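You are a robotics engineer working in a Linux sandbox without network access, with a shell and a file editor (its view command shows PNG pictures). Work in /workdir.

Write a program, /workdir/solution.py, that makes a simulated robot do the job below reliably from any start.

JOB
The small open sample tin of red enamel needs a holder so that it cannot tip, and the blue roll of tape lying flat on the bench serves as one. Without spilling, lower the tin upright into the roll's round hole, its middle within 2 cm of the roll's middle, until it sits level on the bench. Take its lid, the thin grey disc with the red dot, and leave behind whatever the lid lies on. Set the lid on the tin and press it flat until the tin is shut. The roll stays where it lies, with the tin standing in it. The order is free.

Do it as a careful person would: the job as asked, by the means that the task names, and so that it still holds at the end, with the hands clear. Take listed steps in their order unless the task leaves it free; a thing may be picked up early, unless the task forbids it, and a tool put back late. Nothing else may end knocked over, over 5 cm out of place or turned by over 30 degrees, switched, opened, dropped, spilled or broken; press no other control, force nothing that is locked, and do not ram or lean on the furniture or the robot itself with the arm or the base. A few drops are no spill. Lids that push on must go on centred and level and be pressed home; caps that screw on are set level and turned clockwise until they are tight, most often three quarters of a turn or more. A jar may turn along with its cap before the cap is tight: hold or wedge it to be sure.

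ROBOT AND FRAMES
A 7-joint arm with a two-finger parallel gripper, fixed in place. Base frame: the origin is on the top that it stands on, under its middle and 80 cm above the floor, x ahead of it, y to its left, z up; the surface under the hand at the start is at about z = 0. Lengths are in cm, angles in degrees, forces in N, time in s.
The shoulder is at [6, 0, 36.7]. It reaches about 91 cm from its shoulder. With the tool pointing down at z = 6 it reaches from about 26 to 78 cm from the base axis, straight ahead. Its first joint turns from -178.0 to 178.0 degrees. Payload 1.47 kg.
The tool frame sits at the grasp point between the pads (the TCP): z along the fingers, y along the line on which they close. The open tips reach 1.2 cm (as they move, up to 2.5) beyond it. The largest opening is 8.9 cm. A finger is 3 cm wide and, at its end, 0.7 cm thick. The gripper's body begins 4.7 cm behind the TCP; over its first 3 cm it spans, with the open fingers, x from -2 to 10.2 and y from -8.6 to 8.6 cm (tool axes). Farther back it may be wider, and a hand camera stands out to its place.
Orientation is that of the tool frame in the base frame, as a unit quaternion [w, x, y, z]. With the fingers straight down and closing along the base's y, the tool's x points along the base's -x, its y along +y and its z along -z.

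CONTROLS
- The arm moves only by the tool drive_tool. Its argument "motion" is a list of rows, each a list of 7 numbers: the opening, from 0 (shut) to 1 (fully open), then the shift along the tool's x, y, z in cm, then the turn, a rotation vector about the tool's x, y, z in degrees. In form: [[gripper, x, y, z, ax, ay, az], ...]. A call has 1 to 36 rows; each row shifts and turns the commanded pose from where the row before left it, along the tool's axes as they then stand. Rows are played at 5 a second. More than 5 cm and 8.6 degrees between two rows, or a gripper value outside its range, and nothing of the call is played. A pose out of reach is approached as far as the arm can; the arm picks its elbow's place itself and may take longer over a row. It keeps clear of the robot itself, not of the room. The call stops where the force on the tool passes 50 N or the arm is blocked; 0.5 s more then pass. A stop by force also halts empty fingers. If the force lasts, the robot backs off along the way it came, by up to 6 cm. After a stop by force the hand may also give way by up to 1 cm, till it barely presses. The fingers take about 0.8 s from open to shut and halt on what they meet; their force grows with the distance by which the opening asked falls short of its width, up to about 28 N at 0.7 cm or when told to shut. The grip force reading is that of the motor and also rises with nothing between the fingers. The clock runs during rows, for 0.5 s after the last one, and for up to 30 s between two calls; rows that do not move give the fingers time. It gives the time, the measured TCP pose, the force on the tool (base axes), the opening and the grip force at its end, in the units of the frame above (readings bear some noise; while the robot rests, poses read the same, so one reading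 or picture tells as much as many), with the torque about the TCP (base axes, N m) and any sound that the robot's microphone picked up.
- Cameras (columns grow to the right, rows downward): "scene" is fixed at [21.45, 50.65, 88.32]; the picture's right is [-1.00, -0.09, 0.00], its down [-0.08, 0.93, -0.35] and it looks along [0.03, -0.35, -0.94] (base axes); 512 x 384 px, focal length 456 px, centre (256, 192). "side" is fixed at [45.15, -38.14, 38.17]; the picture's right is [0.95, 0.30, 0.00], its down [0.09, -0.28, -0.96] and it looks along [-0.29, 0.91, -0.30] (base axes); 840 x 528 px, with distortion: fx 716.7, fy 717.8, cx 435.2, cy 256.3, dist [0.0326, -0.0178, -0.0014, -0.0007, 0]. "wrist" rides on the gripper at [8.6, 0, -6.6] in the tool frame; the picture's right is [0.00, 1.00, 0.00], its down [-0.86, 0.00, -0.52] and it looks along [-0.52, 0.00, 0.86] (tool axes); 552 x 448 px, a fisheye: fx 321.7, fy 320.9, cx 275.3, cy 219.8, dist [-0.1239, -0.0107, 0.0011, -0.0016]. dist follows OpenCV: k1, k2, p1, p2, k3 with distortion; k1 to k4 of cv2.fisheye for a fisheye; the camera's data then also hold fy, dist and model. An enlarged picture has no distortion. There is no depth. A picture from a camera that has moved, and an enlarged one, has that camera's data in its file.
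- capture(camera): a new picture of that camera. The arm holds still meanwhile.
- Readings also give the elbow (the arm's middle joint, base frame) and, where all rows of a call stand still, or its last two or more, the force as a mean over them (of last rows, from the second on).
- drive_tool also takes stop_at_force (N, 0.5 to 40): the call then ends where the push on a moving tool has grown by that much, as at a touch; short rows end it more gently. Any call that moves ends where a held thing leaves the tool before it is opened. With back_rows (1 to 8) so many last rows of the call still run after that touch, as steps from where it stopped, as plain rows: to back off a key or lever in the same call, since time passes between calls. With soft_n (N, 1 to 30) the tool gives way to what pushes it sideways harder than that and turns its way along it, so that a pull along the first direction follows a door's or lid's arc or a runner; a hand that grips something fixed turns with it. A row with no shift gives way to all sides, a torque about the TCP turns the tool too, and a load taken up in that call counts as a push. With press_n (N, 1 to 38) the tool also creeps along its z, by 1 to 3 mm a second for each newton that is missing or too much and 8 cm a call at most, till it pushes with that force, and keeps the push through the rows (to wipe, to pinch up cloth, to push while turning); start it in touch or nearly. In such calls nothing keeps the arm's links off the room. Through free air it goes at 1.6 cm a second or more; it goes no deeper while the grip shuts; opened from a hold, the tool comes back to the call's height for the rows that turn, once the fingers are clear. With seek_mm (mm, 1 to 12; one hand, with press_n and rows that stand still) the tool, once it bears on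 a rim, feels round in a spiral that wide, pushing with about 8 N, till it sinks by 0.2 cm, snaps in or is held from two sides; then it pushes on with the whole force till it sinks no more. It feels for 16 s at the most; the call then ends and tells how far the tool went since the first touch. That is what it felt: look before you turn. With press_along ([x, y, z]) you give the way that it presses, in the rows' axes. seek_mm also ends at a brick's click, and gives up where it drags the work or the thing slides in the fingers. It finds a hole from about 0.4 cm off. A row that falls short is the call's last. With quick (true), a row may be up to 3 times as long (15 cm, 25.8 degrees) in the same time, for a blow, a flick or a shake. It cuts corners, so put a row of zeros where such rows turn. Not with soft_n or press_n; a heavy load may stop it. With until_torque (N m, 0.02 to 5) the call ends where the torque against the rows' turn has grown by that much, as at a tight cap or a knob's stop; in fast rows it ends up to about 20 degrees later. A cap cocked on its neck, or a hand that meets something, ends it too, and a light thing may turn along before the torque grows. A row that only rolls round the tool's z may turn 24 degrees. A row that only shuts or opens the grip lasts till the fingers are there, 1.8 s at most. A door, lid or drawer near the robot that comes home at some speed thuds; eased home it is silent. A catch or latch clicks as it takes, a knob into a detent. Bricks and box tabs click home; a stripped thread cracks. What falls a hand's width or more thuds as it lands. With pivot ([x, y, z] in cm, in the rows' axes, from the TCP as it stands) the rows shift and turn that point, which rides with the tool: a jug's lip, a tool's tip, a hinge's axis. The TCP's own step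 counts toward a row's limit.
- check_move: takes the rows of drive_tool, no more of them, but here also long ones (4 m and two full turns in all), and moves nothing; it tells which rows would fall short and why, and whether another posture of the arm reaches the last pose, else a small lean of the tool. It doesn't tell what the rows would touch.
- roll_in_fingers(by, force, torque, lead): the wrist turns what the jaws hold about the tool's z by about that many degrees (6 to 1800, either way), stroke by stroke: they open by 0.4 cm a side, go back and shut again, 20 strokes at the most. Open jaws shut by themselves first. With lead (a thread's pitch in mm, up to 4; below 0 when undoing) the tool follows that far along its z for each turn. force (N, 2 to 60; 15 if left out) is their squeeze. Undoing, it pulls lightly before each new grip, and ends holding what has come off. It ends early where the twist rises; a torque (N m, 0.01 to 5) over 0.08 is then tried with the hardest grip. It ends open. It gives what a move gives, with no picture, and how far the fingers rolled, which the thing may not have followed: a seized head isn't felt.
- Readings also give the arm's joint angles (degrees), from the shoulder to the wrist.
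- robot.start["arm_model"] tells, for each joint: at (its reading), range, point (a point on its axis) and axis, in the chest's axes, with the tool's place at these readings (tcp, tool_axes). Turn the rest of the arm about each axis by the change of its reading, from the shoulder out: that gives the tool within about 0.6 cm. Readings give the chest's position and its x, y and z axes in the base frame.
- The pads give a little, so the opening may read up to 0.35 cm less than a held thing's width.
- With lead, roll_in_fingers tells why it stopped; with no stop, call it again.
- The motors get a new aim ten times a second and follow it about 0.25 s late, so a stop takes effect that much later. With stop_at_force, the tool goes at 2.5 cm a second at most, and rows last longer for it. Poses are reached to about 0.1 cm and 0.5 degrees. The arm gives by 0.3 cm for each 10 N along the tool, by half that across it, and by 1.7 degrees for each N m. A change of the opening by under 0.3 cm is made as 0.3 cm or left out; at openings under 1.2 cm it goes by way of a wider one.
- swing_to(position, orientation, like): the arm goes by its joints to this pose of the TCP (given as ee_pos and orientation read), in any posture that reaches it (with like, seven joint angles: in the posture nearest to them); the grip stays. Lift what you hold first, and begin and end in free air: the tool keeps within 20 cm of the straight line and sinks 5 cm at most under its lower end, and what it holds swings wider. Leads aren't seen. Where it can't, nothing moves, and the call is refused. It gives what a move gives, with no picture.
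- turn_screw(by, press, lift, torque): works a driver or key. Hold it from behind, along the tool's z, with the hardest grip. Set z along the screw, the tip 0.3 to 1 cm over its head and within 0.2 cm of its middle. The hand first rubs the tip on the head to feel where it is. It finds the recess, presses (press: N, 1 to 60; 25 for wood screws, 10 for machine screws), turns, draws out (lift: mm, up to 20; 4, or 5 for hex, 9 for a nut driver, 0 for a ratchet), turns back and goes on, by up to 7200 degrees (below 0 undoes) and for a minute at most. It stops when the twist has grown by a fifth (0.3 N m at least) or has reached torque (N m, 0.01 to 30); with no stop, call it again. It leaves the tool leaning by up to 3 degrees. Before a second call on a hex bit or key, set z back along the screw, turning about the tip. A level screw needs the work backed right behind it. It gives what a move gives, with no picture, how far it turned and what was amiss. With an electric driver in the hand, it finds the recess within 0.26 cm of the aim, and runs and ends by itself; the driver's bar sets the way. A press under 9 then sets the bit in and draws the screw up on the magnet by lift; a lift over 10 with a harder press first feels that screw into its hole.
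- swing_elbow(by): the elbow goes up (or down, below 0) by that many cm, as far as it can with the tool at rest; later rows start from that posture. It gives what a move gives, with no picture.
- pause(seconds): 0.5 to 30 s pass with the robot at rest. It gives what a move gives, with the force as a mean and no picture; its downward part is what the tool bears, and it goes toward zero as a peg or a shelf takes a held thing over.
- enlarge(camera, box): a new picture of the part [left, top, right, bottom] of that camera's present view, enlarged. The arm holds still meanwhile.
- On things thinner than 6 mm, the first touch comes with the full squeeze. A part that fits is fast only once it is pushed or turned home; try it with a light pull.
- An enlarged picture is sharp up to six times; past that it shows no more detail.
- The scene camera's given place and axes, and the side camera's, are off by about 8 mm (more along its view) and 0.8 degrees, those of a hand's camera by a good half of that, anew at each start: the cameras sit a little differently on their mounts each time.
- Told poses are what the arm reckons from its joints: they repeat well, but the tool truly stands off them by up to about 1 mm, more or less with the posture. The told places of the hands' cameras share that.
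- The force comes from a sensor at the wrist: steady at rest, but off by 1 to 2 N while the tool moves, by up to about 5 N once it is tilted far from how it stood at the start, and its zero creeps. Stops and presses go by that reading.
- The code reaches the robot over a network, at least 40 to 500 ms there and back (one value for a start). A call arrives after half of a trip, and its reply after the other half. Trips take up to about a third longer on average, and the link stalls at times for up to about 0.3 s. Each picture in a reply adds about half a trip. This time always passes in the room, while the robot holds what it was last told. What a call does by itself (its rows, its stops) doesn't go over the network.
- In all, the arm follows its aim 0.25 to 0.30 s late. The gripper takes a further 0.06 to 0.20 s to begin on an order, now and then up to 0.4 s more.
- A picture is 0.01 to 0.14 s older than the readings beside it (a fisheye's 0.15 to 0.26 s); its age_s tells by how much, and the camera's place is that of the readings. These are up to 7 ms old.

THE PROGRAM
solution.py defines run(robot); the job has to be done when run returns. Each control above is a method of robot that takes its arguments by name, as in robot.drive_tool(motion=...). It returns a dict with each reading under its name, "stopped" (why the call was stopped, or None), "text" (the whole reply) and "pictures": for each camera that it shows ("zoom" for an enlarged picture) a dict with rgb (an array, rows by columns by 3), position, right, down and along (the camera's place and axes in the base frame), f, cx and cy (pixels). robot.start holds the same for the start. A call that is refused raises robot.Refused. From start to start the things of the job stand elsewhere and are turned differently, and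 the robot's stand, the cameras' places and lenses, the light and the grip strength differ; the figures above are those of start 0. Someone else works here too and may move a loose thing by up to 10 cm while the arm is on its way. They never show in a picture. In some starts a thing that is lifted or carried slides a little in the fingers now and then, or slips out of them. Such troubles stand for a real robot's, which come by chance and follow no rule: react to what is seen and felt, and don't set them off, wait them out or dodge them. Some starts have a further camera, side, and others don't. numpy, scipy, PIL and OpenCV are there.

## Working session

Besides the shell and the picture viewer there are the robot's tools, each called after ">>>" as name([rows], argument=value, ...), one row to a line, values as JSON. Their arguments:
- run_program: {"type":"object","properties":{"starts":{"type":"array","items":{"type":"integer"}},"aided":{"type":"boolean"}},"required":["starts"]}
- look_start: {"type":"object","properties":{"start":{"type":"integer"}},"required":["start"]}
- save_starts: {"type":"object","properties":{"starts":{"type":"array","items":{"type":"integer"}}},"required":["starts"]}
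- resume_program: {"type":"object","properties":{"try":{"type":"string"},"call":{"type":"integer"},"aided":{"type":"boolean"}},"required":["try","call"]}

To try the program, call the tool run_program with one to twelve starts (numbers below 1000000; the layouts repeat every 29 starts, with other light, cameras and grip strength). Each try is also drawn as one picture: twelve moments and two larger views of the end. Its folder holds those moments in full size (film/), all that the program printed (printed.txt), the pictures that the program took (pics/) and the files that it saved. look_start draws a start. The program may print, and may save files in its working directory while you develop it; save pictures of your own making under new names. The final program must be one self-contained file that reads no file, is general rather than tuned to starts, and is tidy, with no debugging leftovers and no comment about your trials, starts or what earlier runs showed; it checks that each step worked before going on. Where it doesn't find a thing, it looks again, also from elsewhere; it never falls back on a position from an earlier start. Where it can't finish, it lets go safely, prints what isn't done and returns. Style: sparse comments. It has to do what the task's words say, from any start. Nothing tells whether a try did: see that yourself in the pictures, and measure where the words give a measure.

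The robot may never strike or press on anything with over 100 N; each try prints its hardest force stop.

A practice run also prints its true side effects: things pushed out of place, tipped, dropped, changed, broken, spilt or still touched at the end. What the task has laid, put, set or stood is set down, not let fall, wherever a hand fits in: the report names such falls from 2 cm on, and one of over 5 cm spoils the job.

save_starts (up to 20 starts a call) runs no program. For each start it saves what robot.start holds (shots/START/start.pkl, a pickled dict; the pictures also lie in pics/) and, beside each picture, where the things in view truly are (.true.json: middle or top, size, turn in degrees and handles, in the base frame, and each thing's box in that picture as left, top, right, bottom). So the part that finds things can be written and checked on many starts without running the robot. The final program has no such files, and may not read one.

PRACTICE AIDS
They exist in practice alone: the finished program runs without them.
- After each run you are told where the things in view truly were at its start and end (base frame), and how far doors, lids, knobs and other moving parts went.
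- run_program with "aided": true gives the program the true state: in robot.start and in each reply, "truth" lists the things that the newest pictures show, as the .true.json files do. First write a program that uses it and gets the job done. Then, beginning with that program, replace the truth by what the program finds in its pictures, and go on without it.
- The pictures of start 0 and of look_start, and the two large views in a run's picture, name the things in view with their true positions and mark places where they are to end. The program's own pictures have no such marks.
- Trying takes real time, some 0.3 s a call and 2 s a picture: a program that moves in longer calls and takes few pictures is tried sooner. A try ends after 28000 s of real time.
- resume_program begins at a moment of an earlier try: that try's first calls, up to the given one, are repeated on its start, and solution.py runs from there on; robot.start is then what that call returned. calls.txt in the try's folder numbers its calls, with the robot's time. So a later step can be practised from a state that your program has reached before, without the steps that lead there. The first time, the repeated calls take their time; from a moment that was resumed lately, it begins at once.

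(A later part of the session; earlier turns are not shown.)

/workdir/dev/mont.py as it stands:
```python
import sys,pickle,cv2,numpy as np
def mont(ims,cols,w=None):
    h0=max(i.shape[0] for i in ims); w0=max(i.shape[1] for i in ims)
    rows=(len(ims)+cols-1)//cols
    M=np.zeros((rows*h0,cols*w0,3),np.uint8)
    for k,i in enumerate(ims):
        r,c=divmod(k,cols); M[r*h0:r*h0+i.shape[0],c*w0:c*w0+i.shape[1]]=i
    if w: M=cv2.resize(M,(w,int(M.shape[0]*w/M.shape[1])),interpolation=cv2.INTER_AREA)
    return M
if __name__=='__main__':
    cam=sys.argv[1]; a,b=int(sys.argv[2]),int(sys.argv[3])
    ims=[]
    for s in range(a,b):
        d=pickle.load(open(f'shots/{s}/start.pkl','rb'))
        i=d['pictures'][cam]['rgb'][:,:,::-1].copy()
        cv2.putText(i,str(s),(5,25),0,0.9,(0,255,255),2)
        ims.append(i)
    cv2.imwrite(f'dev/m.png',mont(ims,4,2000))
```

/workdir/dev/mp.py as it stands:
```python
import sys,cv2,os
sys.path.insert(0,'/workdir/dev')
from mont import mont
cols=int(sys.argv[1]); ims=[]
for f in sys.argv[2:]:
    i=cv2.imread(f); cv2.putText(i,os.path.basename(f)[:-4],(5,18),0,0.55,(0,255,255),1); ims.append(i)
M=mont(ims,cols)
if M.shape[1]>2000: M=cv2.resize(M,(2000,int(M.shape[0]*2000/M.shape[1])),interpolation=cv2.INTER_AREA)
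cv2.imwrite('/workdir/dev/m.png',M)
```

>>> run_program(starts=[294,295,296,297,298,299,300,301])

```text
start 294: the program ran to its end; ended at 151 s after 95 calls; force stops 0; side effects: none; picture: runs/029_start294/film.png
truly, at the start (base frame, cm): small enamel tin middle [42.6, 25.3, 3.6], turned -96.0 degrees; paint bench middle [28.3, -14.1, -40.0], turned 135.0 degrees; lid middle [22.6, 48.1, 6.4], turned 135.0 degrees; masking tape middle [25.9, 32.3, 1.3], turned 135.0 degrees; dial middle [22.6, 48.1, 4.8], turned to 0.0 degrees (shut 0.0, open 355.0); kitchen timer middle [22.6, 48.1, 1.7], turned 135.0 degrees
truly, at the end (base frame, cm): small enamel tin middle [25.9, 32.3, 3.6], turned -97.0 degrees; paint bench middle [28.3, -14.1, -40.0], turned 135.0 degrees; lid middle [25.9, 32.3, 7.3], turned 97.0 degrees; masking tape middle [25.9, 32.3, 1.3], turned 135.0 degrees; dial middle [22.6, 48.1, 4.8], turned to 0.0 degrees (shut 0.0, open 355.0); kitchen timer middle [22.6, 48.1, 1.7], turned 135.0 degrees; bare batten middle [-10.2, 46.4, 0.9], turned -137.0 degrees; spray cup middle [34.5, -12.3, 6.0], turned 135.0 degrees
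truly, parts that move: dial turns from 0 (shut) to 355 (open) degrees: 0 at the start, 0 to 0 on the way, 0 at the end
Done: the tin is shut and stands in the roll.

start 295: the program ran to its end; ended at 153 s after 92 calls; force stops 0; side effects: none; picture: runs/029_start295/film.png
truly, at the start (base frame, cm): small enamel tin middle [47.4, 32.2, 3.6], turned 166.0 degrees; paint bench middle [28.3, -21.2, -40.0], turned 135.0 degrees; lid middle [22.6, 41.0, 6.4], turned 135.0 degrees; dial middle [22.6, 41.0, 4.8], turned to 0.0 degrees (shut 0.0, open 355.0); kitchen timer middle [22.6, 41.0, 1.7], turned 135.0 degrees; bare batten middle [-11.7, 37.8, 0.9], turned -137.0 degrees; pencilled batten middle [-17.3, 44.9, 0.9], turned -133.0 degrees
truly, at the end (base frame, cm): small enamel tin middle [31.9, 24.1, 3.6], turned 167.0 degrees; paint bench middle [28.3, -21.2, -40.0], turned 135.0 degrees; lid middle [31.9, 24.1, 7.3], turned 105.0 degrees; masking tape middle [31.9, 24.3, 1.3], turned 135.0 degrees; dial middle [22.6, 41.0, 4.8], turned to 0.0 degrees (shut 0.0, open 355.0); kitchen timer middle [22.6, 41.0, 1.7], turned 135.0 degrees; spray cup middle [34.5, -19.4, 6.0], turned 135.0 degrees
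truly, parts that move: dial turns from 0 (shut) to 355 (open) degrees: 0 at the start, 0 to 0 on the way, 0 at the end
Done: the tin is shut and stands in the roll.

start 296: the program ran to its end; ended at 182 s after 99 calls; force stops 0; side effects: none; picture: runs/029_start296/film.png
truly, at the start (base frame, cm): small enamel tin middle [69.1, 12.7, 3.6], turned 30.0 degrees; paint bench middle [28.3, -14.1, -40.0], turned 135.0 degrees; spray cup middle [34.5, -12.3, 6.0], turned 135.0 degrees; water bottle cap middle [47.6, -22.2, 0.6], turned 135.0 degrees; paint can key middle [45.0, -35.7, 0.3], turned 174.0 degrees; dust sheet middle [19.4, -23.0, 0.0], its own corners [[91.6, -38.5, 0.0], [3.9, 49.1, 0.0], [-52.7, -7.4, 0.0], [35.0, -95.1, 0.0]], 100% lying open; stir stick middle [38.8, -40.8, 0.2], turned 125.0 degrees
truly, at the end (base frame, cm): small enamel tin middle [31.5, 40.5, 3.6], turned 32.0 degrees; paint bench middle [28.3, -14.1, -40.0], turned 135.0 degrees; lid middle [31.5, 40.5, 7.3], turned 77.0 degrees; masking tape middle [31.6, 40.5, 1.3], turned 135.0 degrees; dial middle [22.6, 48.1, 4.8], turned to 0.0 degrees (shut 0.0, open 355.0); kitchen timer middle [22.6, 48.1, 1.7], turned 135.0 degrees; bare batten middle [-9.1, 47.4, 0.9], turned -137.0 degrees
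truly, parts that move: dial turns from 0 (shut) to 355 (open) degrees: 0 at the start, 0 to 0 on the way, 0 at the end
Done: the tin is shut and stands in the roll.

start 297: the program ran to its end; ended at 186 s after 94 calls; force stops 0; side effects: none; picture: runs/029_start297/film.png
truly, at the start (base frame, cm): small enamel tin middle [64.2, -24.0, 3.6], turned -101.0 degrees; paint bench middle [35.0, 15.0, -40.0], turned 0.0 degrees; spray cup middle [31.9, 9.3, 6.0], turned 0.0 degrees
truly, at the end (base frame, cm): small enamel tin middle [81.5, -14.2, 3.6], turned -87.0 degrees; paint bench middle [35.0, 15.0, -40.0], turned 0.0 degrees; lid middle [81.5, -14.2, 7.4], turned 9.0 degrees; masking tape middle [81.6, -14.2, 1.3], turned 0.0 degrees; dial middle [83.0, -25.0, 4.8], turned to 0.0 degrees (shut 0.0, open 355.0); kitchen timer middle [83.0, -25.0, 1.7], turned 0.0 degrees; bare batten middle [105.0, 1.3, 0.9], turned 88.0 degrees; pencilled batten middle [114.0, 0.3, 0.9], turned 92.0 degrees
truly, parts that move: dial turns from 0 (shut) to 355 (open) degrees: 0 at the start, 0 to 0 on the way, 0 at the end
Done: the tin is shut and stands in the roll.

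start 298: the program ran to its end; ended at 172 s after 96 calls; force stops 0; side effects: none; picture: runs/029_start298/film.png
truly, at the start (base frame, cm): small enamel tin middle [71.3, 12.3, 3.6], turned -158.0 degrees; paint bench middle [28.3, -14.1, -40.0], turned 135.0 degrees; lid middle [22.6, 48.1, 6.4], turned 135.0 degrees; dial middle [22.6, 48.1, 4.8], turned to 0.0 degrees (shut 0.0, open 355.0); kitchen timer middle [22.6, 48.1, 1.7], turned 135.0 degrees; masking tape middle [44.0, 24.9, 1.3], turned 135.0 degrees
truly, at the end (base frame, cm): small enamel tin middle [43.9, 24.8, 3.6], turned -160.0 degrees; paint bench middle [28.3, -14.1, -40.0], turned 135.0 degrees; lid middle [43.9, 24.8, 7.3], turned 71.0 degrees; masking tape middle [44.0, 24.9, 1.3], turned 135.0 degrees; dial middle [22.6, 48.1, 4.8], turned to 0.0 degrees (shut 0.0, open 355.0); kitchen timer middle [22.6, 48.1, 1.7], turned 135.0 degrees; spray cup middle [34.5, -12.3, 6.0], turned 135.0 degrees
truly, parts that move: dial turns from 0 (shut) to 355 (open) degrees: 0 at the start, 0 to 0 on the way, 0 at the end
Done: the tin is shut and stands in the roll.

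start 299: the program ran to its end; ended at 147 s after 92 calls; force stops 0; side effects: none; picture: runs/029_start299/film.png
truly, at the start (base frame, cm): small enamel tin middle [44.2, 4.9, 3.6], turned -41.0 degrees; paint bench middle [24.7, -17.7, -40.0], turned 135.0 degrees; lid middle [19.1, 44.5, 6.4], turned 135.0 degrees; dial middle [19.1, 44.5, 4.8], turned to 0.0 degrees (shut 0.0, open 355.0); kitchen timer middle [19.1, 44.5, 1.7], turned 135.0 degrees; masking tape middle [24.3, 54.2, 1.3], turned 135.0 degrees
truly, at the end (base frame, cm): small enamel tin middle [24.2, 54.2, 3.6], turned -44.0 degrees; paint bench middle [24.7, -17.7, -40.0], turned 135.0 degrees; lid middle [24.2, 54.2, 7.3], turned 65.0 degrees; dial middle [19.1, 44.5, 4.8], turned to 0.0 degrees (shut 0.0, open 355.0); masking tape middle [24.3, 54.2, 1.3], turned 135.0 degrees; kitchen timer middle [19.1, 44.5, 1.7], turned 135.0 degrees; bare batten middle [-12.7, 43.8, 0.9], turned -137.0 degrees; pencilled batten middle [-18.4, 50.9, 0.9], turned -133.0 degrees
truly, parts that move: dial turns from 0 (shut) to 355 (open) degrees: 0 at the start, 0 to 0 on the way, 0 at the end
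Done: the tin is shut and stands in the roll.

start 300: the program ran to its end; ended at 163 s after 100 calls; force stops 0; side effects: none; picture: runs/029_start300/film.png
truly, at the start (base frame, cm): small enamel tin middle [59.8, 10.3, 3.6], turned 77.0 degrees; paint bench middle [31.8, -17.7, -40.0], turned 135.0 degrees; spray cup middle [38.0, -15.9, 6.0], turned 135.0 degrees; water bottle cap middle [51.2, -25.7, 0.6], turned 135.0 degrees; dust sheet middle [23.0, -26.5, 0.0], its own corners [[95.1, -42.1, 0.0], [7.4, 45.6, 0.0], [-49.1, -11.0, 0.0], [38.5, -98.6, 0.0]], 100% lying open; paint can key middle [48.6, -39.3, 0.3], turned 174.0 degrees; stir stick middle [42.3, -44.3, 0.2], turned 125.0 degrees
truly, at the end (base frame, cm): small enamel tin middle [41.7, 17.1, 3.6], turned 77.0 degrees; paint bench middle [31.8, -17.7, -40.0], turned 135.0 degrees; lid middle [41.7, 17.1, 7.3], turned 80.0 degrees; masking tape middle [41.8, 17.2, 1.3], turned 135.0 degrees; spray cup middle [38.0, -15.9, 6.0], turned 135.0 degrees; dial middle [26.2, 44.5, 4.8], turned to 0.0 degrees (shut 0.0, open 355.0); kitchen timer middle [26.2, 44.5, 1.7], turned 135.0 degrees
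truly, parts that move: dial turns from 0 (shut) to 355 (open) degrees: 0 at the start, 0 to 0 on the way, 0 at the end
Done: the tin is shut and stands in the roll.

start 301: the program ran to its end; ended at 145 s after 98 calls; force stops 0; side effects: none; picture: runs/029_start301/film.png
truly, at the start (base frame, cm): small enamel tin middle [51.7, 19.6, 3.6], turned 61.0 degrees; paint bench middle [28.3, -14.1, -40.0], turned 135.0 degrees; masking tape middle [38.1, 33.2, 1.3], turned 135.0 degrees; spray cup middle [34.5, -12.3, 6.0], turned 135.0 degrees; lid middle [22.6, 48.1, 6.4], turned 135.0 degrees; dial middle [22.6, 48.1, 4.8], turned to 0.0 degrees (shut 0.0, open 355.0); kitchen timer middle [22.6, 48.1, 1.7], turned 135.0 degrees
truly, at the end (base frame, cm): small enamel tin middle [38.1, 33.2, 3.6], turned 62.0 degrees; paint bench middle [28.3, -14.1, -40.0], turned 135.0 degrees; lid middle [38.1, 33.2, 7.3], turned 84.0 degrees; masking tape middle [38.1, 33.2, 1.3], turned 135.0 degrees; dial middle [22.6, 48.1, 4.8], turned to 0.0 degrees (shut 0.0, open 355.0); kitchen timer middle [22.6, 48.1, 1.7], turned 135.0 degrees; spray cup middle [34.5, -12.3, 6.0], turned 135.0 degrees
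truly, parts that move: dial turns from 0 (shut) to 355 (open) degrees: 0 at the start, 0 to 0 on the way, 0 at the end
Done: the tin is shut and stands in the roll.
```

```bash
cd /workdir; md5sum solution.py runs/027_start273/solution.py runs/029_start301/solution.py; F=""; for d in runs/027_start273 runs/028_start286 runs/028_start287 runs/028_start292 runs/028_start293 runs/029_start29[4-9] runs/029_start300 runs/029_start301; do f=$(ls $d/pics/*_zoom.png | sort | tail -1); cp $f dev/end_$(basename $d | sed 's/.*start//').png; F="$F dev/end_$(basename $d | sed 's/.*start//').png"; done; python3 dev/mp.py 5 $F; grep -c "Beginning" runs/02[789]_start*/printed.txt | grep -v ":0"; grep -L "^Done" runs/02[789]_start*/printed.txt
```

```text
5b01c3bced3c606a06ac49bc066b47a0  solution.py
5b01c3bced3c606a06ac49bc066b47a0  runs/027_start273/solution.py
5b01c3bced3c606a06ac49bc066b47a0  runs/029_start301/solution.py
runs/027_start273/printed.txt:3
runs/028_start286/printed.txt:1
runs/028_start287/printed.txt:1
runs/028_start293/printed.txt:1
```

View /workdir/dev/m.png

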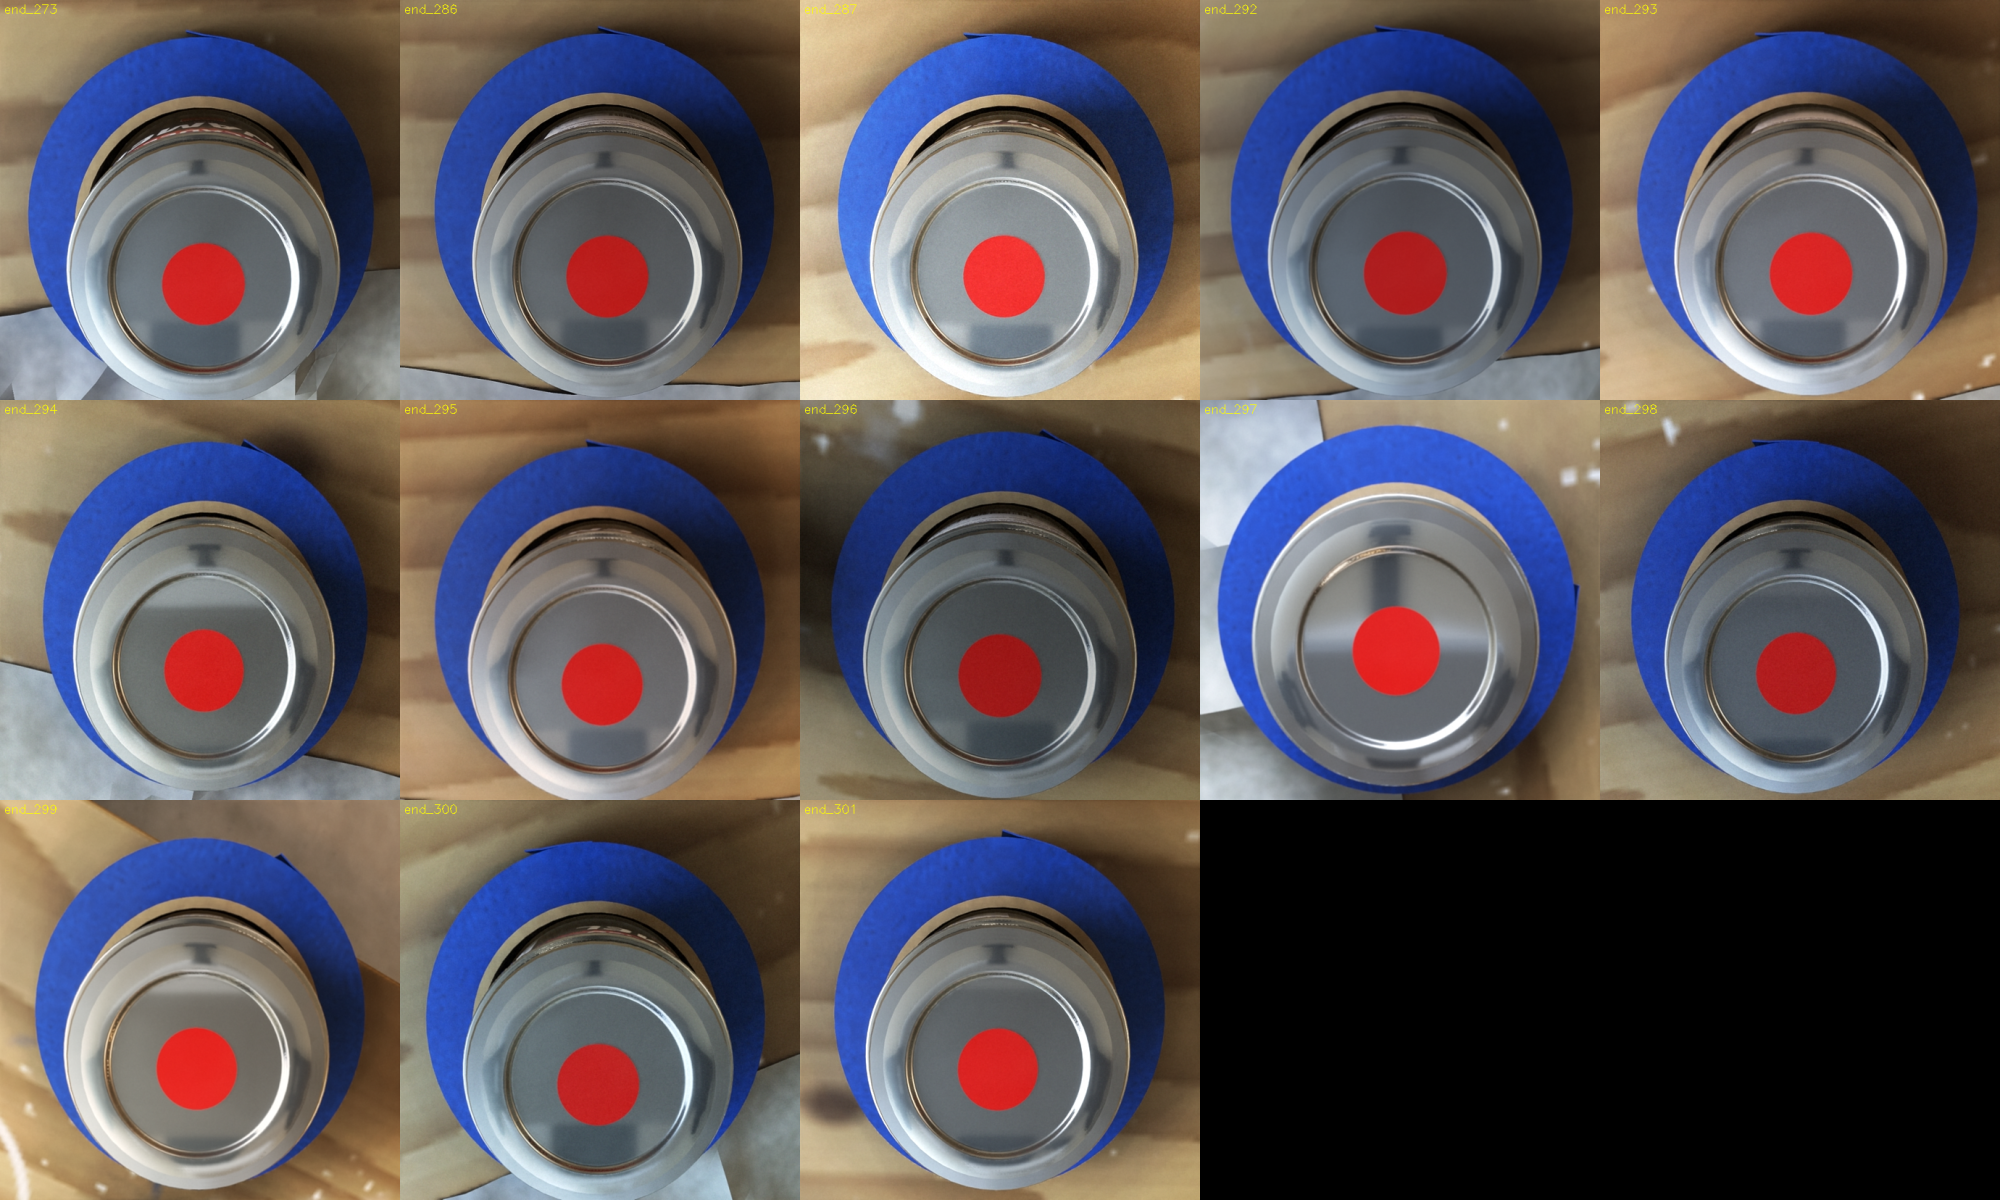

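```bash
cd /workdir && md5sum solution.py old/solution_v9_clean.py && python3 -c "import ast;ast.parse(open('solution.py').read());print('parses')" && wc -l solution.py && grep -nE "open\(|truth|pickle|np\.load|imwrite|imread" solution.py
```

```text
5b01c3bced3c606a06ac49bc066b47a0  solution.py
5b01c3bced3c606a06ac49bc066b47a0  old/solution_v9_clean.py
parses
957 solution.py
```

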